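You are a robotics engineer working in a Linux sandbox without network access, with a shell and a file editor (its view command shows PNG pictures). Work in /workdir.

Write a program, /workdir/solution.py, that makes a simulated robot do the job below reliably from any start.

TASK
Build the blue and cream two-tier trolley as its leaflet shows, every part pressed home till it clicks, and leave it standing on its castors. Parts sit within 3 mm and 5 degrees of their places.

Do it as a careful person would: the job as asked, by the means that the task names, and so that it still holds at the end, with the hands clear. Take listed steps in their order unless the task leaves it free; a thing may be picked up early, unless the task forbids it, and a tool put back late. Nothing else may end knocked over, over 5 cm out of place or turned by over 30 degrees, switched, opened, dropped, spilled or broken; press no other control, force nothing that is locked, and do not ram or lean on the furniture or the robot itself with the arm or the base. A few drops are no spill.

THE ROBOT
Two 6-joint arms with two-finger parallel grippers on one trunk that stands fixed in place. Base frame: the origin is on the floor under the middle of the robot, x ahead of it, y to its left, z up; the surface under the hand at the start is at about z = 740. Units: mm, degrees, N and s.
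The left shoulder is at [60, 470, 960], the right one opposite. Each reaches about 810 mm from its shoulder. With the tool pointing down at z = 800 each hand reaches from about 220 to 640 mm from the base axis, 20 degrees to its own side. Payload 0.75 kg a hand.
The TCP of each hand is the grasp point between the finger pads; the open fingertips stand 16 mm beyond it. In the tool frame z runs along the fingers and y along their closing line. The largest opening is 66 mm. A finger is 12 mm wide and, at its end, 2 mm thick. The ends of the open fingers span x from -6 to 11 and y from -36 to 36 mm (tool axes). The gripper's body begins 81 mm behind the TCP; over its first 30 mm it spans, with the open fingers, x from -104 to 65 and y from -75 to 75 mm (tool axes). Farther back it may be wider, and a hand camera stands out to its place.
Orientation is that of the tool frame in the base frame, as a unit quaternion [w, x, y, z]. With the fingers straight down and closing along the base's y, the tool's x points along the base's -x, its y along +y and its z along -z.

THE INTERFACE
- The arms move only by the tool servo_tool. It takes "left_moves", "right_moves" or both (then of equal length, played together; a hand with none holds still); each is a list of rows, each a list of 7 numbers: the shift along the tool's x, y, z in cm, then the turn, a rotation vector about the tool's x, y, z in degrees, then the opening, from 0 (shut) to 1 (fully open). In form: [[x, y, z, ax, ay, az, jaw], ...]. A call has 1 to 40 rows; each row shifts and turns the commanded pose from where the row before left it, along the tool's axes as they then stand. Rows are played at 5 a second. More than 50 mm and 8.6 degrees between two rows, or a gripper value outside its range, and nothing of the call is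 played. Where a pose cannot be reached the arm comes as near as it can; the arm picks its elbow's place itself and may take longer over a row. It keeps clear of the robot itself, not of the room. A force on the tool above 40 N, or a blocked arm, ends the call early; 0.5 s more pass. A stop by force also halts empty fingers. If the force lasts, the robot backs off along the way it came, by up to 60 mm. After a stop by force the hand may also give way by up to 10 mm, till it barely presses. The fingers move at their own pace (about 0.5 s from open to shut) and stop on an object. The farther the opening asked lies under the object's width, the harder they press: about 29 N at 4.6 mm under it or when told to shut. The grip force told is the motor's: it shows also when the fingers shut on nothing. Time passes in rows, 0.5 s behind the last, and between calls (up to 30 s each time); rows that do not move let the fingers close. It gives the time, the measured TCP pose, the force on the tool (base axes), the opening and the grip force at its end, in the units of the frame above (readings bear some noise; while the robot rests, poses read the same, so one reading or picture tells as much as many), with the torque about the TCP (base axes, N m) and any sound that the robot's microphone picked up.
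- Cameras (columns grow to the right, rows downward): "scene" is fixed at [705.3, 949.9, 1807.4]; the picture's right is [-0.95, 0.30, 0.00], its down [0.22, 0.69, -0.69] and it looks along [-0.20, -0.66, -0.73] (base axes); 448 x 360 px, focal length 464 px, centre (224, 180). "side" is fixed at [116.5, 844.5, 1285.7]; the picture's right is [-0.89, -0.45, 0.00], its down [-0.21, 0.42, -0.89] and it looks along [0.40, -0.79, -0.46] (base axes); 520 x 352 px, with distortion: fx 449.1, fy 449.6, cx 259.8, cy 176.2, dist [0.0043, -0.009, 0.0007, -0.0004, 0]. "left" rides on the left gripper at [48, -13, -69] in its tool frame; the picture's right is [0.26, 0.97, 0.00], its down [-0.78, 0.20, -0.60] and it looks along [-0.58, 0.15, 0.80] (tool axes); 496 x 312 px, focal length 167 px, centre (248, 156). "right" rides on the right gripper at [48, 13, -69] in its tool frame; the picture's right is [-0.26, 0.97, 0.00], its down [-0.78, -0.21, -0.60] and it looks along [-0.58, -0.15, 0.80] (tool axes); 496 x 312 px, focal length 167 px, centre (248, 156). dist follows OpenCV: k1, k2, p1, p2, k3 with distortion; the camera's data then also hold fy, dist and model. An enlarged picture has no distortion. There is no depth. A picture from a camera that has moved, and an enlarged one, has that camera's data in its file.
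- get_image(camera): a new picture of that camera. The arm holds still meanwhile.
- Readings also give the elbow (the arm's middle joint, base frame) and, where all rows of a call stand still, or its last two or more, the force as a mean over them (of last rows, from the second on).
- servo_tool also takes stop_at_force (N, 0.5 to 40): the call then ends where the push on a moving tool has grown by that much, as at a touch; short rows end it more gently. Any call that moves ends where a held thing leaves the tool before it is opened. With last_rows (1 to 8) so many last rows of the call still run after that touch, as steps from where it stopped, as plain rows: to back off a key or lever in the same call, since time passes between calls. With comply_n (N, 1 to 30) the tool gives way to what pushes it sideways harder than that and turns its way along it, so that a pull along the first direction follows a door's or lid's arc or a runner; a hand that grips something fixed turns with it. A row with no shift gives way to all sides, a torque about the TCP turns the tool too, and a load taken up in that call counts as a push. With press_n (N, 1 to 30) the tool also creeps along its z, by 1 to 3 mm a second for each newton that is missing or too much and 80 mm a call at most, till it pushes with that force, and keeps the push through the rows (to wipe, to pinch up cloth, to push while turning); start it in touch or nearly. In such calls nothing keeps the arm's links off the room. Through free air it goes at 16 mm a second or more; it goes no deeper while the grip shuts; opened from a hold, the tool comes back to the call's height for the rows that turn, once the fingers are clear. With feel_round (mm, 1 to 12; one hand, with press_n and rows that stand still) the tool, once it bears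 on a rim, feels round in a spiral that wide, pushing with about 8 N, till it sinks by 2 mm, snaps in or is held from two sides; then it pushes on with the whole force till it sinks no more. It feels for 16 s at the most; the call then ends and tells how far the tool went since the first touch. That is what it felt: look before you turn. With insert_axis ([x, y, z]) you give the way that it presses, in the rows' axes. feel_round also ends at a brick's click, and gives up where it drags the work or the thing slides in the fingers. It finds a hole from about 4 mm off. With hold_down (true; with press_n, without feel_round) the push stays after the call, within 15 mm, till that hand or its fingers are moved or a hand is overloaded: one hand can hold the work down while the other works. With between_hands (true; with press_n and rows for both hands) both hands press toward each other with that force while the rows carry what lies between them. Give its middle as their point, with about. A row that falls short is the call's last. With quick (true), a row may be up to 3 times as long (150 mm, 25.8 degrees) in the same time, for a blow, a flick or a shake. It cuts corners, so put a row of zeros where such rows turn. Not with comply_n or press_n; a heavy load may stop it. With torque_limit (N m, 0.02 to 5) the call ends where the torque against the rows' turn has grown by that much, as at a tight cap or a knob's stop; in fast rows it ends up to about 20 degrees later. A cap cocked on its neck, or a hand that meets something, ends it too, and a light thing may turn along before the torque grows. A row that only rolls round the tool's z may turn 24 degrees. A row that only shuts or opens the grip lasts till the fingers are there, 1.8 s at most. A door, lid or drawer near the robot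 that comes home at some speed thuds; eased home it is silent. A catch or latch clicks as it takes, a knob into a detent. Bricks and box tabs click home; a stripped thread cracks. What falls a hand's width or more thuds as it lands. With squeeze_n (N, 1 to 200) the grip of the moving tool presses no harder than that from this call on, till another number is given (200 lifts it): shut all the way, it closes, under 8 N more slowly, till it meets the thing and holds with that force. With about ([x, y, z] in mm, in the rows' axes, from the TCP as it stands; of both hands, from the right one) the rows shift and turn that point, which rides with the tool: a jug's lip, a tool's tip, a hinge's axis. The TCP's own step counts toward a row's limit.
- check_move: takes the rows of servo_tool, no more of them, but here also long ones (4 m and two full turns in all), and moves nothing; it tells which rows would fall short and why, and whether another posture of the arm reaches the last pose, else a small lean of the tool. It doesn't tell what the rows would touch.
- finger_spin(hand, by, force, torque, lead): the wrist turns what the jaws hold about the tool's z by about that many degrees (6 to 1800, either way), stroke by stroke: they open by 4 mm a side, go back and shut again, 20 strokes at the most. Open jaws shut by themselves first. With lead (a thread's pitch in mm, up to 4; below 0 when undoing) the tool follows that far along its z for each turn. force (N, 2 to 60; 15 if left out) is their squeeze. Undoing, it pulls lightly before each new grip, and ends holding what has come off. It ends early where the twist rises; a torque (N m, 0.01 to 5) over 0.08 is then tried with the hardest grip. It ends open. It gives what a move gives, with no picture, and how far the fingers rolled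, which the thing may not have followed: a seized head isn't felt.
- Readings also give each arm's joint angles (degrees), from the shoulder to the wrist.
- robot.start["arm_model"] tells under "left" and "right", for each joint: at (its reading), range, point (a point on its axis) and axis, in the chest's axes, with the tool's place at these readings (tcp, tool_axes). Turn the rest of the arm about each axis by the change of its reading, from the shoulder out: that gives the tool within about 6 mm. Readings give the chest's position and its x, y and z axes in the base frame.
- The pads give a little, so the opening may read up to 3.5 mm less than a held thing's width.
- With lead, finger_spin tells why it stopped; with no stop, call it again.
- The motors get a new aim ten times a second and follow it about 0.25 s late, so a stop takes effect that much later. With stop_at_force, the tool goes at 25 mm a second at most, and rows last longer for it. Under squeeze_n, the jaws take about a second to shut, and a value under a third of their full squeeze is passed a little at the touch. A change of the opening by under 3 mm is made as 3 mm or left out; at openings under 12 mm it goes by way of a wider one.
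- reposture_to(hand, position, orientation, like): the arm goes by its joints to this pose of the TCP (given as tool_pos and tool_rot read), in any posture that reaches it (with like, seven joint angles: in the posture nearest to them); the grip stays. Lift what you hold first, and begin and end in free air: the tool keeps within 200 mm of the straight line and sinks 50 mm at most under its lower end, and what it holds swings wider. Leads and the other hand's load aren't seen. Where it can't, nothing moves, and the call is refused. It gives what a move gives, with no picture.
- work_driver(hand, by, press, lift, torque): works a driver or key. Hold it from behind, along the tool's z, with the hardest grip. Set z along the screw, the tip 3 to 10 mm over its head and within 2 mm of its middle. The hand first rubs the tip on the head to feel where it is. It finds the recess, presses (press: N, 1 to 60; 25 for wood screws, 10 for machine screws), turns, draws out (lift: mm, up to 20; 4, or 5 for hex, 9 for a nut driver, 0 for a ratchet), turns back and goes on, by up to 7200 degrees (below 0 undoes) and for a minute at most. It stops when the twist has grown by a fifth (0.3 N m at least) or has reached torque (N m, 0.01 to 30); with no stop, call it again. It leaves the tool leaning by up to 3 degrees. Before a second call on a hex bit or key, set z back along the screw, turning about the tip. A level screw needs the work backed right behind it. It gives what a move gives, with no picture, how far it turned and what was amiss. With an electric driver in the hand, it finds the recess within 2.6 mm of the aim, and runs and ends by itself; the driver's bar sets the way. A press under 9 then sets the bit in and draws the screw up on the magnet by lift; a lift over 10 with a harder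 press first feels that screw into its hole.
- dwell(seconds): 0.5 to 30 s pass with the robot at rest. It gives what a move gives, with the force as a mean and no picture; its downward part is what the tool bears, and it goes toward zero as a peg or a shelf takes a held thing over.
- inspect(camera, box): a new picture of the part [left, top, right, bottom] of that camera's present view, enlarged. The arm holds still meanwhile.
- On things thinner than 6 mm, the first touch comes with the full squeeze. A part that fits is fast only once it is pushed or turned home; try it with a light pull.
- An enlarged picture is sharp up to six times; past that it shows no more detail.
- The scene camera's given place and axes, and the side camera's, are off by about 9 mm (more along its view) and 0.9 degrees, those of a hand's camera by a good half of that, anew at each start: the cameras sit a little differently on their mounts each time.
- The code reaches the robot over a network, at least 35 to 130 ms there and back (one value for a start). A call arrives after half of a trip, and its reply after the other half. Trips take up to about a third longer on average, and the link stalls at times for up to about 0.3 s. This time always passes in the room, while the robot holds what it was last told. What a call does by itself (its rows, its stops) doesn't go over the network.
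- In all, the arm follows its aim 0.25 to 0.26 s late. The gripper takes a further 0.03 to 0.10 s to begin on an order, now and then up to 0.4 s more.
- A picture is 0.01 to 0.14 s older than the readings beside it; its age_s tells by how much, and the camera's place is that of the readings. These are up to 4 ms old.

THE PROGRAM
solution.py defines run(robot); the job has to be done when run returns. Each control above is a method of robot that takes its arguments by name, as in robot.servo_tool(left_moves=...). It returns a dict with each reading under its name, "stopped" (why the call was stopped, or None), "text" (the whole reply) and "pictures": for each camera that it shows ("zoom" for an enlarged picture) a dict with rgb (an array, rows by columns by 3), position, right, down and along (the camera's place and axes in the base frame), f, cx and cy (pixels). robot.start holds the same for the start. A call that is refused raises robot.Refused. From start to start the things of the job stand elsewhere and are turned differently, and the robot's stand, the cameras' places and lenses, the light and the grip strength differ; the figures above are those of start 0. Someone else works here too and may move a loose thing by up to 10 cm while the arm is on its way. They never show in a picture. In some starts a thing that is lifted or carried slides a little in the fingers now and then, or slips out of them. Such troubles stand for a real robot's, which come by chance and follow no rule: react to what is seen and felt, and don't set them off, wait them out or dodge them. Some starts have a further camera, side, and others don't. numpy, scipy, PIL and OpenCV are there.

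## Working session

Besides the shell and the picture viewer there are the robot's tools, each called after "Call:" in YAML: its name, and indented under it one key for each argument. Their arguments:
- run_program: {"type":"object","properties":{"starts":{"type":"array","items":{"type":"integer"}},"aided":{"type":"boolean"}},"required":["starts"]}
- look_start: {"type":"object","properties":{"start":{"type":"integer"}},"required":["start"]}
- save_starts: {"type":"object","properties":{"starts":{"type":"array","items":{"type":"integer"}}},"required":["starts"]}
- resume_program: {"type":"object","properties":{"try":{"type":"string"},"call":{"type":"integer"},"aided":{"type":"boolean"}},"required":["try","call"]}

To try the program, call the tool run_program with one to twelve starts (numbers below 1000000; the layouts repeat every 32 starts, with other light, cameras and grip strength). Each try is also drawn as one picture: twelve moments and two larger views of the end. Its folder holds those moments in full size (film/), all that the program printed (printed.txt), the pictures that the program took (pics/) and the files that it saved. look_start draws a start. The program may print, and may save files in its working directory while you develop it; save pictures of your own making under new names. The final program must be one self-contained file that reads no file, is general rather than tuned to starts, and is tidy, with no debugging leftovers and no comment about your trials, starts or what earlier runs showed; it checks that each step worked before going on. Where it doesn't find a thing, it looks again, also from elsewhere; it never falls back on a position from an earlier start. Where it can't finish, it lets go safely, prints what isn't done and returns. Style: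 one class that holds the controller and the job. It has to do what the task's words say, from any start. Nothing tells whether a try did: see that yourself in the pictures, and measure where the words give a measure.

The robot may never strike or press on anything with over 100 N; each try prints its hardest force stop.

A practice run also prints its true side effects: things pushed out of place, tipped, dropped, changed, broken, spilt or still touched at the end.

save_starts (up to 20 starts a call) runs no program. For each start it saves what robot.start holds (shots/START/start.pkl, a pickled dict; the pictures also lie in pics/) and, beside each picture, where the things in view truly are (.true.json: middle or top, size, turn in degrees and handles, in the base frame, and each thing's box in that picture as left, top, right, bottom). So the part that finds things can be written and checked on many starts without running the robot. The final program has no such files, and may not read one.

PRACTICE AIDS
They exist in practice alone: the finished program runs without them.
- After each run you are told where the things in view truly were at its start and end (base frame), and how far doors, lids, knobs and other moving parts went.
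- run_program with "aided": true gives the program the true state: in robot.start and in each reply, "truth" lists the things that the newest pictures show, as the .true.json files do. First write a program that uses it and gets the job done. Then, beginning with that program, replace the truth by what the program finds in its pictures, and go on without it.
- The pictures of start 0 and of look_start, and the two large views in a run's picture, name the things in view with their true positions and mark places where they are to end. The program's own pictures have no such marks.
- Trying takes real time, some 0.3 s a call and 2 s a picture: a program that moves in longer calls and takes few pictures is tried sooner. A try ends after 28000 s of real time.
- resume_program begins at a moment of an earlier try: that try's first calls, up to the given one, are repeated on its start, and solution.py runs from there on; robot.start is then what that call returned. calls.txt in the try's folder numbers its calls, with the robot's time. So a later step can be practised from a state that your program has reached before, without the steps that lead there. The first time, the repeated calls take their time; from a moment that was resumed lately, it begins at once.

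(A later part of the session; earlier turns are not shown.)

```bash
cd /workdir && cat src/30_parts.py
```

```text
def level(T, height):
    """The pose of a tray that lies flat at that height, either way up."""
    return frame(about(2, heading(T[:3, 0])) @ about(0, 180 * (T[2, 2] < 0)), [*T[:2, 3], height])


# ---------------------------------------------------------------- the small parts
# A part's frame lies at the end that goes into a socket, z along the part. A castor's wheel
# trails toward x and turns about y. Shapes are lists of convex pieces.

def lathe(*profile, arc=(0, 345), n=24):
    circle = about(2, np.linspace(*arc, n))[:, :2, 0]
    return np.vstack([flat(radius * circle, z) for radius, z in profile])


AXLE = np.array([8.5, 0, 36.3])
WHEEL = frame(np.c_[X, Z, -Y], AXLE)
TUBE_LENGTH, TUBE_PITCH, TUBE_HEIGHTS = 180.0, 45.0, (22.0, 6.2)
END_FOR_END = shift(Z * TUBE_LENGTH) @ turn(0, 180)
SHAPES = {
    "castor": [lathe((5.4, 0), (6.2, 1.2), (6.2, 15)), lathe((7.85, 15), (7.85, 18)), lathe((6.9, 18), (6.9, 32)),
               place(WHEEL, lathe((13, -11.9), (13.8, -11), (13.8, 11), (13, 11.9))),
               place(WHEEL, lathe((16.1, -10.5), (16.1, 10.5), arc=(-177, -10), n=12))],
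    "cap": [lathe((5.4, 0), (6.2, 1.2), (6.2, 9)), lathe((9.1, 9), (9.1, 17.5), (7, 22))],
    "tube": [lathe((6.2, 0), (6.2, TUBE_LENGTH))]}
MIDDLE = {"castor": np.array([5, 0, 28.0]), "cap": np.array([0, 0, 14.0]), "tube": Z * TUBE_LENGTH / 2}
RESTS = {  # the ways in which a part comes to lie
    "castor": [about(1, pitch) for pitch in (59, -91, 0, 15, 35)] + [about(0, 90), about(0, -90)],
    "cap": [about(1, 90), np.eye(3), about(1, 180)]}
BLOCKS = {"cap strip": (50, (200, 44, 14)), "castor block": (60, (236, 56, 22))}  # hole pitch, size
TRAY_BLUE = np.array([0.70, 1, 1.22])
FINGER = ((18, -4, 11, 4), (-30, -20, 21, 24), (-50, -26, 33, 31), (-75, -32, 33, 38))  # z, x range, thickness
CALIBRATION_VIEWS = (  # yaw, tilt and roll of the left tool, and the camera's distance
    (0, 0, 0, 230), (10, 25, -30, 260), (-30, 30, 40, 210), (-45, 45, 0, 300), (-50, 80, 25, 260),
    (-85, 70, -50, 250), (-80, 25, 20, 200), (-140, 10, 0, 240), (-100, -15, 0, 170), (-60, 0, 60, 280),
    (-40, 15, -70, 170), (-10, 50, 60, 220))


def part_box(kind, T):
    points = np.vstack(SHAPES[kind])
    return box(T @ shift((points.min(0) + points.max(0)) / 2), np.ptp(points, axis=0) - 2)


def corners(solid, margin=0):
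    return place(solid.T, grid((1, -1), (1, -1), (1, -1)).T * (solid.half + margin))


def paint(image, pixels, value=1):
    """Fills the convex hull of the pixels."""
    hull = cv2.convexHull(np.round((np.clip(pixels, -4000, 4000) - 0.5) * 8).astype(np.int32))
    cv2.fillConvexPoly(image, hull, value, shift=3)


def hues(rgb, blur=0.8):
    """Red over green and green over blue, as logarithms, and the brightness."""
    light = np.log(cv2.GaussianBlur(rgb.astype(np.float32), (0, 0), blur) + 4)
    return light[..., 0] - light[..., 1], light[..., 1] - light[..., 2], np.exp(light[..., 1])


def blueness(rgb):
    """From -1 on wood, paper and cream plastic to 1 on blue plastic."""
    red, green, _ = hues(rgb)
    return np.clip(-(red + green + 0.12) / 0.12, -1, 1)


def partness(rgb):
    """Like blueness, but it takes in the castors' dark grey hubs and cuts edges in their middle."""
    r, g, b = cv2.split(cv2.GaussianBlur(rgb.astype(np.float32), (0, 0), 0.9))
    share = np.interp(r, [60, 110], [0.82, 1.05]).astype(np.float32)
    return np.clip((b - share * r - 2) / (0.1 * r + 4), -1, 1)


def creamness(rgb, wood=0.115):
    """From -1 on wood and blue plastic to 1 on cream plastic."""
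    red, green, light = hues(rgb)
    return np.clip(np.minimum((wood - red) / 0.06, np.maximum((green - 0.07) / 0.06, (light - 235) / 10)), -1, 1)


def bar(length, width, yaw, reach, at=(0, 0)):
    """A square picture, reach pixels from middle to edge, of a turned rectangle."""
    u, v = np.meshgrid(*[np.arange(-reach, reach + 1)] * 2)
    p = np.stack([u, v], -1) @ about(2, yaw)[:2, :2] - at
    return np.clip(np.array([length, width]) / 2 + 0.5 - np.abs(p), 0, 1).prod(-1).astype(np.float32)


def best_turns(image, kernel, yaws):
    """The best response of a turned kernel at each pixel, and the yaw that gives it."""
    responses = np.array([cv2.filter2D(image, -1, kernel(yaw), borderType=cv2.BORDER_CONSTANT) for yaw in yaws])
    return responses.max(0), np.asarray(yaws)[responses.argmax(0)]


def edge_points(evidence, covered):
    """Points, finer than a pixel, where the evidence changes its sign."""
    contours, _ = cv2.findContours((evidence > 0).astype(np.uint8), cv2.RETR_LIST, cv2.CHAIN_APPROX_NONE)
    u, v = np.vstack([c[::3, 0] for c in contours if len(c) > 60] + [np.zeros((0, 2), int)]).T
    blocked = cv2.dilate(np.pad(covered[1:-1, 1:-1], 1, constant_values=True).astype(np.uint8), np.ones((7, 7)))
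    u, v = u[blocked[v, u] == 0], v[blocked[v, u] == 0]
    slope = np.c_[cv2.Sobel(evidence, -1, 1, 0)[v, u], cv2.Sobel(evidence, -1, 0, 1)[v, u]] / 8
    steep = norm(slope)[:, None] + 1e-6
    return np.c_[u, v] + 0.5 - slope / steep * np.clip(evidence[v, u, None] / steep, 0, 1)


def outline_distance(view, T, shape, pixels):
    """How far the pixels lie outside the outline of a shape, in mm at the shape."""
    distances = []
    for piece in shape:
        hull = cv2.convexHull(project(view, place(T, piece)).astype(np.float32))[:, 0].astype(float)
        edges = np.roll(hull, -1, 0) - hull
        long = norm(edges) > 0.05
        normals = unit(edges[long]) @ [[0, -1], [1, 0]]
        distances.append((pixels @ normals.T - (hull[long] * normals).sum(1)).max(1))
    return np.min(distances, 0) * place(inv(view.T), place(T, shape[-1].mean(0)))[2] / view.f


def fit_outline(views, T, kind, prior, reach=(3, 2, 1.2, 0.8)):
    """Moves a part, from T, until its outline lies on the edges in the views.

    The prior weighs turns about and shifts along the part's own axes.
    """
    def pose(x):
        return T @ shift(MIDDLE[kind]) @ twist(x) @ shift(-MIDDLE[kind])

    x = np.zeros(6)
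    for limit in reach:
        near = [v.edges[np.abs(outline_distance(v, pose(x), SHAPES[kind], v.edges)) < 1.5 * limit] for v in views]
        x = fit(lambda x: np.concatenate([outline_distance(v, pose(x), SHAPES[kind], p) for v, p in zip(views, near)]),
                x, prior, [limit, limit], step=0.05)
    return pose(x)


def agreement(views, T, kind):
    """The mean evidence inside the outline of a part, over the views."""
    total, area = 0.0, 1.0
    for view in views:
        inside = np.zeros(view.evidence.shape, np.uint8)
        for piece in SHAPES[kind]:
            paint(inside, project(view, place(T, piece)))
        total += view.evidence[(inside > 0) & ~view.covered].sum()
        area += ((inside > 0) & ~view.covered).sum()
    return total / area


def contour(view, T, kind):
    """Points of a part, in its own axes, that make its outline in a view, and the outline's normals there."""
    points, normals = [], []
    for piece in SHAPES[kind]:
        ends = piece[cv2.convexHull(project(view, place(T, piece)).astype(np.float32), returnPoints=False)[:, 0]]
        for a, b in zip(ends, np.roll(ends, -1, 0)):
            points += list(np.linspace(a, b, int(norm(b - a) / 2) + 1, endpoint=False))
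            normal = unit(np.diff(project(view, place(T, [a, b])), axis=0)[0]) @ [[0, -1], [1, 0]]
            normals += [normal] * (len(points) - len(normals))
    pixels = project(view, place(T, points))
    u, v = np.clip(pixels, 0, np.array(view.covered.shape[::-1]) - 1).astype(int).T
    seen = (outline_distance(view, T, SHAPES[kind], pixels) > -0.2) & ~view.covered[v, u] & (norm(pixels - np.c_[u, v]) < 2)
    return np.array(points)[seen], np.array(normals)[seen]


def support(views, T, kind):
    """The share of a part's outline that runs along edges in the views."""
    near = [False]
    for view in views:
        pixels = project(view, place(T, contour(view, T, kind)[0]))
        near += list(cKDTree(view.edges).query(pixels)[0] * norm(T[:3, 3] - view.T[:3, 3]) / view.f < 1.5)
    return np.mean(near)


def contrast(view, T, kind, poses, blur):
    """For each of the poses, which lie near T: how sharply the picture changes across the part's outline."""
    points, normals = contour(view, T, kind)
    if len(points) == 0:
        return np.zeros((len(poses), 1))
    sigma = blur * view.f / norm(T[:3, 3] - view.T[:3, 3])
    image = cv2.GaussianBlur(np.log(view.rgb + 10, dtype=np.float32), (0, 0), sigma) * np.float32(sigma / 8)
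    pixels = (project(view, place(poses, points)) - 0.5).astype(np.float32)
    dx, dy = (cv2.remap(cv2.Sobel(image, -1, *way), pixels, None, cv2.INTER_LINEAR) for way in ((1, 0), (0, 1)))
    across, along = (norm(dx * n[:, :1] + dy * n[:, 1:]) for n in (normals, normals @ [[0, -1], [1, 0]]))
    return np.maximum(across - 1.5 * along, 0) / (across + 0.04)


def track(views, T, kind, plane):
    """Finds a part that may have slid or pivoted from T in the x-z plane of a frame of its own; with a score."""
    for blur, step, counts in ((0.7, 1, (11, 0, 11, 4)), (0.4, 0.5, (3, 3, 3, 2)), (0.25, 0.2, (2, 2, 2, 2))):
        x, y, z, pivot = step * grid(*(range(-n, n + 1) for n in counts))
        poses = T @ plane @ frame(about(1, 3 * pivot), np.c_[x, y, z]) @ inv(plane)
        score = np.hstack([contrast(view, T, kind, poses, blur) for view in views]).mean(1)
        best = np.argmax(score - (x ** 2 + z ** 2 + 4 * pivot ** 2 + 20 * y ** 2) / 4000)
        T = poses[best]
    return T, score[best]


def swivel(views, seat):
    """The angle by which a fitted castor is turned from the pose seat."""
    angles, play = np.arange(-180, 180, 10), shift(grid(*[(-1, 0, 1)] * 3).T)
    scores = [np.hstack([contrast(view, T, "castor", play @ T, 0.7) for view in views]).mean(1).max()
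              for T in seat @ turn(2, angles)]
    return angles[np.argmax(scores + 0.03 * (np.abs(angles) < 25))]


def match_part(views, kind, point, floor):
    """The resting pose near a point whose outline covers most evidence, and how much that is in mm²."""
    plane, reach, play = shift([*point[:2], floor + 12]), 48, 24
    maps = []
    for view in views:
        evidence = Record(**{**vars(view), "rgb": np.where(view.covered, 0, view.evidence).astype(np.float32)})
        image, seen = rectify(evidence, plane, (reach + play, reach + play), 1)
        maps.append(image * seen)
    best = (-np.inf, None)
    for rest, yaw in product(RESTS[kind], range(0, 360, 10)):
        if kind == "cap" and abs(rest[2, 2]) > 0.9 and yaw:
            continue
        T = frame(about(2, yaw) @ rest) @ shift(-MIDDLE[kind])
        T = shift([*point[:2], floor - place(T, np.vstack(SHAPES[kind]))[:, 2].min()]) @ T
        score = 0
        for view, image in zip(views, maps):
            shadow, eye = np.zeros((2 * reach, 2 * reach), np.float32), view.T[:3, 3] - plane[:3, 3]
            for piece in SHAPES[kind]:
                rays = place(T, piece) - view.T[:3, 3]
                paint(shadow, (eye - rays * eye[2] / rays[:, 2:])[:, :2] + reach + 0.5)
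            score = score + cv2.matchTemplate(image, shadow, cv2.TM_CCORR) / len(views)
        _, top, _, at = cv2.minMaxLoc(score)
        if top > best[0]:
            best = (top, shift([at[0] - play, at[1] - play, 0]) @ T)
    return best


# ---------------------------------------------------------------- ways to hold things

PAD = np.array([3.5, 0, 16])  # the middle of the fingertips' edge, in the tool's axes
HOLDS = {  # the opening for each hold, and the widths that it may read
    "wheel": (36, 19.5, 25), "stem": (24, 9, 16), "hood": (50, 26, 34), "cap": (27, 14.5, 19.5), "tube": (26, 9, 14),
    "wall": (24, 0.7, 5), "lump": (33, 9, 28), "fitted castor": (50, 19.5, 25)}
KINDS = {"wheel": "castor", "stem": "castor", "hood": "castor", "cap": "cap", "lump": "cap", "tube": "tube"}
LOADS = {  # spheres (x, y, z, radius) that cover what a hand carries
    "wheel": [[0, 0, 0, 39]], "castor": [[5, 0, 28, 28]], "cap": [[0, 0, 12, 14]],
    "tube": [[0, 0, z, 11] for z in range(6, 180, 14)],
    "wall": grid(np.linspace(-136, 136, 9), np.linspace(-75, 75, 5), [17], [27]).T}
LYING = {"castor": (25, -31, -15), "cap": (22, 25, 0), "tube": (95, 10, -35)}  # half length; a grip's pitch and place
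SEAT = {"castor": 15, "cap": 9, "tube": 16}
FIRM_HOOK = np.array([  # a peg's way into a socket: ahead, up, its lean, and the force
    [-4, 9, 16, 0], [-4, 4, 16, 0], [-4, 1, 16, 1], [-4, -0.5, 16, 3], [-1, -1, 16, 4], [2, -1.5, 16, 4],
    [5, -2, 16, 4], [7, -2, 16, 4], [7, -2.5, 12, 4], [6, -3, 8, 4], [5, -4, 4, 4], [4, -5, 0, 4], [3, -7, 0, 4]])
LIGHT_HOOK = np.array([  # the same for a trolley that rolls away
    [-3, 10, 24, 0], [-3, 6, 24, 0], [-3, 3, 24, 0], [-3, 0.5, 24, 0], [-2, -1, 24, 0], [0, -1.5, 24, 0],
    [2, -2, 24, 0], [3, -2, 24, 0], [3, -3, 19, 0], [3, -4, 14, 0], [2.5, -5, 9, 0], [2, -6, 4, 0], [1.5, -8, 0, 0]])
TRAY_LANDING = np.array([[1.5, -6.5, 3, 0], [1, -7, 2, 0], [0.5, -7.5, 1, 0], [0, -8, 0, 0], [0, -11, 0, 0]])
TUBE_TOP = TRAY[2] - SEAT["tube"] + TUBE_LENGTH  # above the blue tray's underside
STOREY = TUBE_TOP - 15
FITTED = {  # the tray that takes each kind of part, and the height and size of a box round the fitted part
    "castor": ("blue", -18, [44, 44, 35]), "tube": ("blue", 105, [16, 16, 182]), "cap": ("cream", 40, [18, 18, 13])}
HOOKS = {"castor": FIRM_HOOK, "tube": LIGHT_HOOK, "cap": LIGHT_HOOK}
PUSHES = ((9, 0, 0), (16, 0, 0), (22, 0, 0), (27, 0, 0), (25, 3, 0), (25, 0, 3), (25, -3, 0), (25, 0, -3), (31, 0, 0))
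YAWS = np.arange(0, 360, 15)


def upright(across, origin):
    """The frame with z up whose y lies along a level direction."""
    return frame(about(2, heading(across) - 90), origin)


def fingers(pitch, flip, tips):
    """The tool pitched about y, with the middle of its fingertips at a point."""
    return frame(about(1, pitch) @ pointing(flip, 0), tips) @ shift(-PAD)


def slope(T):
    return np.degrees(np.arcsin(T[2, 2]))


def tube_grips(along, pitch, flip, depth):
    """Tool poses, in a tube's axes, that come from its x side and lean toward its upper end."""
    return shift(np.multiply.outer(along, Z)) @ turn(1, 90) @ fingers(-pitch, flip, -np.multiply.outer(depth, Z))


def grasps(hold, T):
    """Tool poses that take a lying castor or cap by a hold, their costs, and the part's pose in the tool.

    A castor that is held by its wheel swings freely; its pose is then that of its axle, with z along the tool.
    """
    if hold == "wheel":
        pitch, flip, yaw, roll = grid(range(-50, 51, 10), (0, 180), (0, -12, 12, -24, 24), (0, -8, 8, -16, 16))
        grip = fingers(0, flip, -10 * Z)
        poses = upright(T[:3, 1], place(T, AXLE)) @ turn(2, yaw) @ turn(0, roll) @ turn(1, pitch) @ grip
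        return poses, np.abs(yaw) + 1.5 * np.abs(roll) + pitch ** 2 / 80, inv(grip)
    if hold == "tube":
        end, along, pitch, flip, roll = grid((0, 1), (50, 57, 64, 75), (0, 10, 20, 30), (0, 180), (0, -15, 15))
        lying = upright(np.cross(Z, T[:3, 2]), T[:3, 3]) @ turn(1, 90 - slope(T)) @ turn(2, 180)
        depth = np.minimum(place(T, MIDDLE["tube"])[2] - TABLE - 1.5 - pitch / 10 - np.abs(roll) / 5, 9)
        grips = tube_grips(along, pitch, flip, depth)
        poses = lying @ np.array([np.eye(4), END_FOR_END])[end.astype(int)] @ turn(2, roll) @ grips
        return poses, along / 2 + np.abs(roll) - pitch + 12 * (9 - depth), inv(grips)
    if hold == "lump":
        yaw, pitch, flip, roll = grid(range(-90, 90, 10), range(-50, 51, 5), (0, 180), (0, -10, 10))
        lying = upright(np.cross(Z, T[:3, 2]), place(T, MIDDLE["cap"]))
        poses = lying @ turn(2, yaw) @ turn(0, roll) @ fingers(pitch, flip, -np.outer(7 - np.abs(pitch) / 12 - np.abs(roll) / 4, Z))
        cost = 60 + 30 * np.abs(np.sin(np.radians(2 * yaw))) + np.abs(yaw) / 6 + np.abs(pitch) / 3 + 2 * np.abs(roll)
        return poses, cost, inv(poses) @ lying @ turn(1, 90) @ shift(-MIDDLE["cap"])
    pitch, flip, yaw, roll = grid(range(-45, 51, 5), (0, 180), (0, -6, 6), (0, -6, 6))
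    lean, tilt = np.radians(pitch + slope(T)), np.radians(pitch)
    if hold == "stem":
        along = 13.5 - 6.5 / np.cos(lean) - 4.8 * np.maximum(np.tan(lean), 0)
        cost = np.where(np.abs(pitch + slope(T) + 5) < 21, (pitch + slope(T)) ** 2 / 20, np.inf)
    else:
        along, cost = 10.7 + 6 * np.cos(tilt), 0 * pitch
    points = place(T, np.outer(along, Z))
    depth = np.minimum(points[:, 2] - TABLE - 1.2 - 6 * np.abs(np.sin(tilt)) - np.abs(roll) / 4, 6)
    sideways = -depth * np.tan(tilt) * (hold == "stem")
    grip = fingers(pitch, flip, np.c_[sideways, 0 * depth, -depth])
    poses = upright(np.cross(Z, T[:3, 2]), points) @ turn(2, yaw) @ turn(0, roll) @ grip
    cost = cost + 2 * np.abs(yaw) + 2 * np.abs(roll) + np.where(depth < 1.5, np.inf, 0)
    return poses, cost, inv(grip) @ turn(1, 90 - slope(T)) @ shift(-np.outer(along, Z))


def lowering(hold, inside):
    """Ways, in poses of a held part, that lay it down at the origin, and their costs."""
    if hold == "wheel":
        pitch = np.arange(-45, 46, 15)
        path = np.array([[-30, 0, 70], [-30, 0, 41], [-10, 0, 30], [7, 0, 20], [15, 0, 17.3]])
        return shift(path) @ turn(1, pitch)[:, None], pitch ** 2 / 80
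    lying = about(1, 90) @ about(2, -heading(inside[2, :3]))
    turns = {"stem": [about(1, 59), about(1, 75)], "cap": [about(1, 90), about(1, 80)], "lump": [about(1, 90)],
             "tube": [lying], "hood": [about(2, 90) @ about(0, 45), about(2, -90) @ about(0, -45)]}[hold]
    index, drop = grid(range(len(turns)), (0, 4, 8))
    T = frame(np.array(turns)[index.astype(int)]) @ shift(-MIDDLE[KINDS[hold]])
    lift = drop - place(T, np.vstack(SHAPES[KINDS[hold]]))[..., 2].min(1)
    return shift(np.add.outer(lift, [50, 15, 1.5])[..., None] * Z) @ T[:, None], 5 * index + 20 * drop


def near_socket(hand):
    """The socket of the upturned tray that lies nearest to a hand."""
    return SOCKETS[1 if hand == "left" else 3]


def wall_grips(x, y, pitch, flip):
    """Tool poses, in a tray's axes, that pinch the wall at (x, y) from the open side."""
    return frame(about(2, np.where(np.abs(y) < WALLS[1], 90, 0)), np.stack([x, y, 0 * x], -1)) @ fingers(pitch, flip, Z * 12)


def long_wall_grips():
    """Wall grips at the middle of a tray's long side, and their costs."""
    pitch, flip = grid(range(-40, 41, 5), (0, 180))
    return wall_grips(-11 * np.tan(np.radians(pitch)), 0 * pitch + WALLS[1], pitch, flip), np.abs(pitch) / 3


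HOOD_GRIPS = np.array([shift([8.3, 0, 30]) @ turn(0, lean) @ turn(2, flip) @ fingers(0, 0, -Z * 7)
                       for lean, flip in product((0, 15, -15, 30, -30), (90, -90))])


def approach(poses, back=(55, 20, 0)):
    """Ways that lead along the tool to the poses."""
    return poses[..., None, :, :] @ shift(-np.outer(back, Z))
```

```bash
cd /workdir && cat src/50_control.py
```

```text
class TrolleyBuilder:
    """The controller of both arms and the job."""

    def __init__(self, robot):
        self.robot, self.reading = robot, robot.start
        self.arms = {hand: Record(
            shoulder=np.add(robot.start["arm_model"][hand]["point"][1], robot.start["chest position"]),
            offsets=np.zeros(6), base=np.eye(4), eye=camera_mount(hand), command=None, sense=np.ones(6),
            opening=OPENING, hold=None, inside=None, escape=None, load=NO_LOAD,
            gain=np.ones(3, np.float32)) for hand in HANDS}
        self.focal = robot.start["pictures"]["left"]["f"]
        self.solids, self.trays, self.parts = {"platform": box(np.eye(4), PLATFORM)}, {}, {}
        self.fitted = {kind: set() for kind in SHAPES}
        for hand, arm in self.arms.items():
            arm.base = shift(arm.shoulder)
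            self.solids[hand] = box(shift(arm.shoulder - 100 * Z), [200, 200, 260])
        self.snaps, self.stacked, self.site, self.spots, self.relays = 0, False, None, None, []
        self.random = np.random.default_rng(0)

    @staticmethod
    def expect(condition, trouble):
        if not condition:
            raise RuntimeError(trouble)

    # ------------------------------------------------------------ readings and kinematics

    def call(self, control, **arguments):
        self.reading = getattr(self.robot, control)(**arguments)
        for line in self.reading["text"].splitlines():
            if line.startswith("heard"):
                self.snaps += line.count("snap") + line.count("click") - line.count("pop")
        return not self.reading["stopped"]

    def joints(self, hand):
        """The joint readings, sharpened by the finer reading of the tool's place."""
        q = np.delete(self.reading[hand + "_joint angles"], 2) * JOINT_SIGN[hand]
        miss = self.reading[hand + "_tool_pos"] - self.arms[hand].shoulder - chain(q)[2][:3, 3]
        return q + np.linalg.pinv(jacobian(q, np.zeros(3)), 1e-2) @ miss

    def forward(self, hand, q):
        arm = self.arms[hand]
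        return arm.base @ chain(q + arm.offsets)[2]

    def pose(self, hand):
        return self.forward(hand, self.joints(hand))

    def width(self, hand):
        return self.reading[hand + "_grip_width"]

    def inverse(self, hand, T, near=None):
        """Joint angles for tool poses, with the wrist nearest to a posture; nan where there are none."""
        arm = self.arms[hand]
        near = self.joints(hand) if near is None else near
        both = np.array([unchain(inv(arm.base) @ T, flip) - arm.offsets for flip in (1, -1)])
        both[~allowed(both)] = np.nan
        way = np.nan_to_num(np.abs(both - near).sum(-1), nan=np.inf)
        return np.where((way[0] <= way[1])[..., None], both[0], both[1])

    # ------------------------------------------------------------ room

    def body(self, hand, q, opening=None, load=None):
        """Centres and radii of the spheres that cover the forearm, the hand and its load."""
        arm = self.arms[hand]
        spheres = np.r_[hand_spheres(hand, self.width(hand) if opening is None else opening),
                        arm.load if load is None else load]
        elbow, wrist, T = chain(q + arm.offsets)
        along = np.linspace(0, 1, 7)[:, None]
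        forearm = place(arm.base, wrist[..., None, :] * (1 - along) + elbow[..., None, :] * along)
        return (np.concatenate([place(arm.base @ T, spheres[:, :3]), forearm], -2),
                np.r_[spheres[:, 3], np.full(7, 45)])

    def room(self, hand, q, opening=None, load=None, ignore=()):
        """The gap that each posture leaves to the table, the things on it and the other arm."""
        gap = np.full(len(q), -np.inf)
        valid = ~np.isnan(q).any(-1)
        if not valid.any():
            return gap
        centres, radii = self.body(hand, q[valid], opening, load)
        least = np.full(centres.shape[:2], 100.0) if "table" in ignore else centres[..., 2] - TABLE + 3
        low, high = centres.min(0), centres.max(0)
        for name, solid in self.solids.items():
            close = box_distance(solid, (low + high) / 2) - norm(high - low) / 2 - radii < 30
            if name not in ignore and close.any():
                least[:, close] = np.minimum(least[:, close], box_distance(solid, centres[:, close]))
        if "arm" not in ignore:
            others, sizes = self.body(OTHER[hand], self.joints(OTHER[hand]))
            apart, index = cKDTree(others).query(centres[:, ::3], distance_upper_bound=150)
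            least[:, ::3] = np.minimum(least[:, ::3], apart - np.r_[sizes, 0][index] - 25)
        gap[valid] = np.minimum((least - radii).min(-1), 30)
        return gap

    def way_room(self, hand, a, b, margin):
        """Whether the straight way between two postures is free; its ends may be tighter."""
        steps = int(np.abs((b - a) * [3, 3, 2, 1, 1, 0.7]).max() / 4) + 3
        gap = self.room(hand, np.linspace(a, b, steps))
        ramp = np.arange(steps) * 2.0
        return (gap >= np.minimum(margin, np.minimum(gap[0] + ramp, gap[-1] + ramp[::-1]) - 2)).all()

    def detours(self, hand, q, margin):
        """Postures in free air that the arm can go to straight from q."""
        T = self.forward(hand, q)
        x, y, z, back = grid((0, -50), (0, 70 * SIDE[hand]), (0, 50, 140), (0, 90))[:, 1:]
        moves = frame(p=np.c_[x, y, z]) @ T @ shift(-np.outer(back, Z))
        options = np.r_[self.inverse(hand, moves, q), [self.home(hand)],
                        q + self.random.normal(size=(20, 6)) * [15, 15, 15, 20, 25, 20] - [0, 20, 0, 0, 0, 0]]
        options = options[allowed(options) & (np.abs(options[:, 4]) > 10) & (self.room(hand, options) > margin / 2)]
        return [via for via in options if self.way_room(hand, q, via, margin)]

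    def route(self, hand, goal):
        """Postures that lead to the goal through free air, or None. It grows ways from both ends until two meet."""
        outward, inward, tried = [[self.joints(hand)]], [[goal]], set()
        for margin in np.repeat([12, 6, 2], 4):
            lengths = [np.array([norm(np.diff(way, axis=0)).sum() for way in ways]) for ways in (outward, inward)]
            gaps = norm(np.array([way[-1] for way in outward])[:, None] - [way[-1] for way in inward])
            order = zip(*np.unravel_index(np.argsort(np.add.outer(*lengths) + 1.2 * gaps, axis=None), gaps.shape))
            for a, b in [pair for pair in order if (*pair, margin) not in tried][:80]:
                tried.add((a, b, margin))
                if self.way_room(hand, outward[a][-1], inward[b][-1], margin):
                    return outward[a][1:] + inward[b][::-1]
            for ways in (outward, inward):
                way = ways[self.random.integers(len(ways))]
                ways += [way + [via] for via in self.detours(hand, way[-1], margin)]
        return None

    def effort(self, hand, ways):
        """The strain of following each way, a row of tool poses, with the better bend of the wrist."""
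        arm = self.arms[hand]
        return np.min([strain(unchain(inv(arm.base) @ ways, flip) - arm.offsets).max(-1) for flip in (1, -1)], 0)

    def plan(self, hand, ways, cost=0, margin=0, **room):
        """The best of several ways, each a row of tool poses, that the arm can follow; or None."""
        arm = self.arms[hand]
        q = np.concatenate([unchain(inv(arm.base) @ ways, flip) - arm.offsets for flip in (1, -1)])
        cost = (np.tile(cost + np.zeros(len(ways)), 2) + strain(q).max(1)
                + 0.02 * np.abs(q[:, 0] - self.joints(hand)).sum(1))
        cost[np.isnan(cost) | (np.abs(q - np.roll(q, 1, 1))[:, 1:] > 50).any((1, 2))] = np.inf
        order, best = np.argsort(cost)[:np.isfinite(cost).sum()], None
        for some in np.array_split(order, len(order) * q.shape[1] // 150 + 1):
            if len(some) == 0 or (best and cost[some[0]] > best.cost):
                break
            gap = self.room(hand, q[some].reshape(-1, 6), **room).reshape(len(some), -1) - margin
            tight = 20 * np.exp(-np.abs(gap.min(1)) / 3) + 20 * np.exp(-np.abs(gap[:, 0]) / 5)
            total = np.where(gap.min(1) > 0, cost[some] + tight, np.inf)
            i = some[total.argmin()]
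            if total.min() < (best.cost if best else np.inf):
                best = Record(hand=hand, index=i % len(ways), poses=ways[i % len(ways)], q=q[i], cost=total.min())
        return best

    # ------------------------------------------------------------ motion

    @staticmethod
    def home(hand):
        return np.array([-15.0 * SIDE[hand], -25, 105, 0, 85, 0])

    def swing(self, hand, q):
        """Goes straight through joint space, and so learns again what the arm is commanded to."""
        arm = self.arms[hand]
        sense = np.tanh((q - self.joints(hand)) / 0.3)
        command = command_for(q, sense)
        T = chain(command)[2]
        done = self.call("reposture_to", hand=hand, position=(T[:3, 3] + arm.shoulder).tolist(),
                         orientation=np.roll(Rotation.from_matrix(T[:3, :3]).as_quat(), 1).tolist(),
                         like=np.insert(command * JOINT_SIGN[hand], 2, 0).tolist())
        arm.command, arm.sense = command if done else None, sense
        return done

    def travel(self, hand, goal):
        """Takes the hand through free air to a posture. False if there is no way or something stopped it."""
        pending = self.route(hand, goal)
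        for _ in range(40 if pending else 0):
            try:
                if not self.swing(hand, pending[0]):
                    break
                pending.pop(0)
                if not pending:
                    return True
            except self.robot.Refused:
                start = self.joints(hand)
                share = min((0.5, 0.35, 0.65), key=lambda s: abs(start[4] + s * (pending[0] - start)[4]) < 12)
                pending.insert(0, start + share * (pending[0] - start))
        return False

    def park(self, *hands):
        """Takes the hands out of the way; if one is hemmed in, it goes after the other."""
        for hand in hands * 2:
            if np.abs(self.joints(hand) - self.home(hand)).max() > 5:
                self.travel(hand, self.home(hand))
        self.expect(all(np.abs(self.joints(hand) - self.home(hand)).max() < 10 for hand in hands), "an arm is hemmed in")

    def play(self, commands, **options):
        """Plays equally long lists of joint commands, each from the arm's present one. False if stopped."""
        q = np.array([[self.arms[hand].command, *commands[hand]] for hand in commands])
        needed = np.r_[True, (np.abs(np.diff(q, axis=1))[..., :3] > 0.1).any((0, 2))] | (np.arange(q.shape[1]) % 2 == 0)
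        needed[-1] = True
        aims = chain(q[:, needed])[2]
        steps = inv(aims[:, :-1]) @ aims[:, 1:]
        turns = norm(rotvec(steps[..., :3, :3].reshape(-1, 3, 3))).reshape(steps.shape[:2])
        parts = np.maximum(turns / 5, norm(steps[..., :3, 3]) / 25).max(0).astype(int) + 1
        rows = {}
        for hand, moves in zip(commands, steps):
            pieces = [np.r_[[np.eye(4)], between(np.eye(4), move, n)] for move, n in zip(moves, parts)]
            moves = np.concatenate([inv(p[:-1]) @ p[1:] for p in pieces] + [[np.eye(4)] * 2])
            rows[hand] = np.c_[moves[:, :3, 3] / 10, rotvec(moves[:, :3, :3]),
                               np.full(len(moves), self.arms[hand].opening / OPENING)].tolist()
        done = all(self.call("servo_tool", **{h + "_moves": rows[h][first:first + 40] for h in rows}, **options)
                   for first in range(0, parts.sum() + 2, 40))
        for hand in commands:
            self.arms[hand].command = commands[hand][-1] if done else None
        return done

    def follow(self, paths, forces=None, point=None, **options):
        """Takes one or both hands through equally long lists of poses. False if the call was stopped.

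        With forces, a point of the tool exerts one of them at each pose. Wherever a joint turns round,
        a row of its own first takes up the joint's friction. Poses beyond the reach are drawn in.
        """
        commands = {}
        for hand, poses in paths.items():
            arm, q = self.arms[hand], self.joints(hand)
            if arm.command is None:
                self.swing(hand, q)
            last, drift = arm.command, np.clip(arm.command - command_for(q, arm.sense), -1.5, 1.5)
            commands[hand] = []
            for i, T in enumerate(inv(arm.base) @ poses):
                wrist = place(T, -HAND * Z)
                T = shift(unit(wrist) * min(REACH - norm(wrist), 0)) @ T
                goal = min((unchain(T, flip) - arm.offsets for flip in (1, -1)), key=lambda g: np.abs(g - q).sum())
                sense = np.where(np.abs(goal - q) > STILL, np.sign(goal - q), arm.sense)
                load = 0 if forces is None else torques(goal + arm.offsets, point, forces[i])
                before, after = command_for(goal, arm.sense, load) + drift, command_for(goal, sense, load) + drift
                commands[hand] += [last + after - before, after]
                last, q, arm.sense = after, goal, sense
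        return self.play(commands, **options)

    def glide(self, goals, step=10, **options):
        """Moves one or both hands along straight lines, by about step mm a row."""
        ways = [inv(self.pose(hand)) @ T for hand, T in goals.items()]
        n = int(max(max(norm(T[:3, 3]) / step, norm(rotvec(T[:3, :3])) / 4) for T in ways)) + 1
        return self.follow({hand: between(self.pose(hand), T, n) for hand, T in goals.items()}, **options)

    def eased(self, hand, T, point, weights):
        """A pose that brings a point of the tool to its place at T, and spares the stiff joints a reversal.

        The weights tell how many mm a degree about each of the tool's axes is worth.
        """
        q = self.joints(hand)
        moves = inv(self.pose(hand)) @ np.r_[self.forward(hand, q + 0.01 * np.eye(6)), [T]]
        effects = np.c_[place(moves, point) - point, rotvec(moves[:, :3, :3]) * weights]
        options = []
        for free in product((1, 0), repeat=3):
            J = effects[:6].T / 0.01 * [*free, 1, 1, 1]
            change = np.linalg.solve(J.T @ J + 0.02 * np.eye(6), J.T @ effects[6])
            turned = (change * self.arms[hand].sense < -STILL)[:3]
            options.append((norm(J @ change - effects[6]) ** 2 + turned @ [0.4, 1.2, 1.2], change))
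        return self.forward(hand, q + min(options, key=lambda option: option[0])[1])

    def creep(self, hand, poses, point, weights=0.6):
        """Takes a point of the tool through close poses, with a fresh reading before each."""
        return all(self.follow({hand: [self.eased(hand, T, point, weights)]}, comply_n=30) for T in poses)

    def settle(self, hand, T, point=np.zeros(3), tolerance=0.4, weights=0.6):
        """Glides to a pose in free air and corrects what is left over. False if it doesn't get there."""
        def miss():
            left = inv(T) @ self.pose(hand)
            return np.hypot(norm(place(left, point) - point), weights / 2 * norm(rotvec(left[:3, :3])))

        if miss() > 4 and not self.glide({hand: T}, 6, comply_n=30):
            return False
        for _ in range(5):
            if not tolerance < miss() < 15 or not self.creep(hand, [T], point, weights):
                break
        return miss() < 5

    def grip(self, hands, opening, **options):
        """Opens or shuts the fingers of a hand, or of several, to an opening in mm."""
        hands = [hands] if hands in HANDS else hands
        for hand in hands:
            self.arms[hand].opening = opening
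        self.call("servo_tool", **{h + "_moves": [[0] * 6 + [opening / OPENING]] * 2 for h in hands}, **options)

    # ------------------------------------------------------------ looking

    def picture(self, hand, target=None, size=None):
        """A picture from a hand; with a target, enlarged to take in size mm around it."""
        self.call("dwell", seconds=0.5)
        q = self.joints(hand)
        T = self.forward(hand, q) @ self.arms[hand].eye
        if target is None:
            reply = self.robot.get_image(camera=hand)
        else:
            p = place(inv(T), target)
            half = IMAGE_SIZE / 2 * np.clip(size * self.focal / p[2] / IMAGE_SIZE[1], 1 / 6, 1)
            middle = np.clip(IMAGE_SIZE / 2 + self.focal * p[:2] / p[2], half, IMAGE_SIZE - half)
            reply = self.robot.inspect(camera=hand, box=[int(v) for v in (*middle - half, *middle + half)])
        shot = reply["pictures"][hand if target is None else "zoom"]
        return Record(rgb=shot["rgb"] * self.arms[hand].gain, f=shot["f"], centre=np.array([shot["cx"], shot["cy"]]),
                      T=T, q=q, hand=hand, fingers=[(self.pose(each), self.width(each)) for each in HANDS])

    def covered(self, view, names=()):
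        """The pixels that show a finger or one of the named solids."""
        mask = np.zeros(view.rgb.shape[:2], np.uint8)
        for (tool, opening), side, sections in product(view.fingers, (1, -1), zip(FINGER, FINGER[1:])):
            points = place(tool, [[x, side * (opening / 2 + y), z] for z, *span, thick in sections
                                  for x, y in product(span, (-1, thick))])
            if place(inv(view.T), points)[:, 2].max() > 40:
                paint(mask, project(view, points))
        for name in set(names) & set(self.solids):
            ends = corners(self.solids[name], 1)
            points = (ends[:, None, None] + (ends[:, None] - ends[:, None, None]) * np.linspace(0, 1, 12)[:, None])
            points = points.reshape(-1, 3)
            points = points[place(inv(view.T), points)[:, 2] > 40]
            if len(points):
                paint(mask, project(view, points))
        return mask > 0

    def hidden(self, hand, eyes, target, ignore=()):
        """Whether a solid or the other hand stands between each eye and the target."""
        way = unit(eyes - target)[:, None] * np.arange(10, 150, 5)[:, None] + target
        centres, radii = self.body(OTHER[hand], self.joints(OTHER[hand]), load=NO_LOAD)
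        blocked = (norm(way[:, :, None] - centres) < radii).any((1, 2))
        for name, solid in self.solids.items():
            if name not in ignore:
                blocked |= (box_distance(solid, way) < 4).any(1)
        return blocked

    def viewpoints(self, hand, target, distance, direction=Z, ignore=(), avoid=()):
        """Yields free postures whose camera sees the target from about that direction and distance."""
        arm = self.arms[hand]
        bearing = heading(target - arm.shoulder)
        yaw, tilt, roll, far = grid(range(-90, 91, 30), (-30, -15, 0, 15, 30, 45, 60), (-60, -30, 0, 30, 60),
                                    (1, 1.3, 1.7))
        R = pointing(bearing + yaw, tilt, roll)
        sight = R @ unit([-0.25, 0.08 * SIDE[hand], 0.97])
        eyes = target - sight * (distance * far)[:, None]
        q = self.inverse(hand, frame(R, eyes - R @ arm.eye[:3, 3]))
        cost = (np.degrees(np.arccos(np.clip(-sight @ unit(direction), -1, 1))) + 50 * (far - 1)
                + 0.04 * np.abs(q - self.joints(hand)).sum(1) + 0.08 * np.abs(q[:, 3]) + 200 * (np.abs(q[:, 4]) < 15))
        for view in avoid:
            cost += 90 * np.clip(1 - norm(unit(view.T[:3, 3] - target) + sight) / 0.65, 0, 1)
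        order = np.argsort(cost)[:np.isfinite(cost).sum()]
        for some in np.array_split(order, len(order) // 40 + 1):
            good = some[(self.room(hand, q[some]) > 20) & ~self.hidden(hand, eyes[some], target, ignore)]
            yield from q[good[:1]]

    def look(self, hand, target, distance, size=None, **wishes):
        """Goes to a viewpoint and takes a picture there; None if it gets to none."""
        for _, q in zip(range(3), self.viewpoints(hand, np.asarray(target, float), distance, **wishes)):
            if self.travel(hand, q):
                return self.picture(hand, target if size else None, size)
        return None

    def look_round(self, count, hand, target, distance, size=None, **wishes):
        """Up to so many pictures of a target, from different sides."""
        views = []
        for _ in range(count):
            view = self.look(hand, target, distance, size, avoid=views, **wishes)
            views += [view] if view else []
        return views
```

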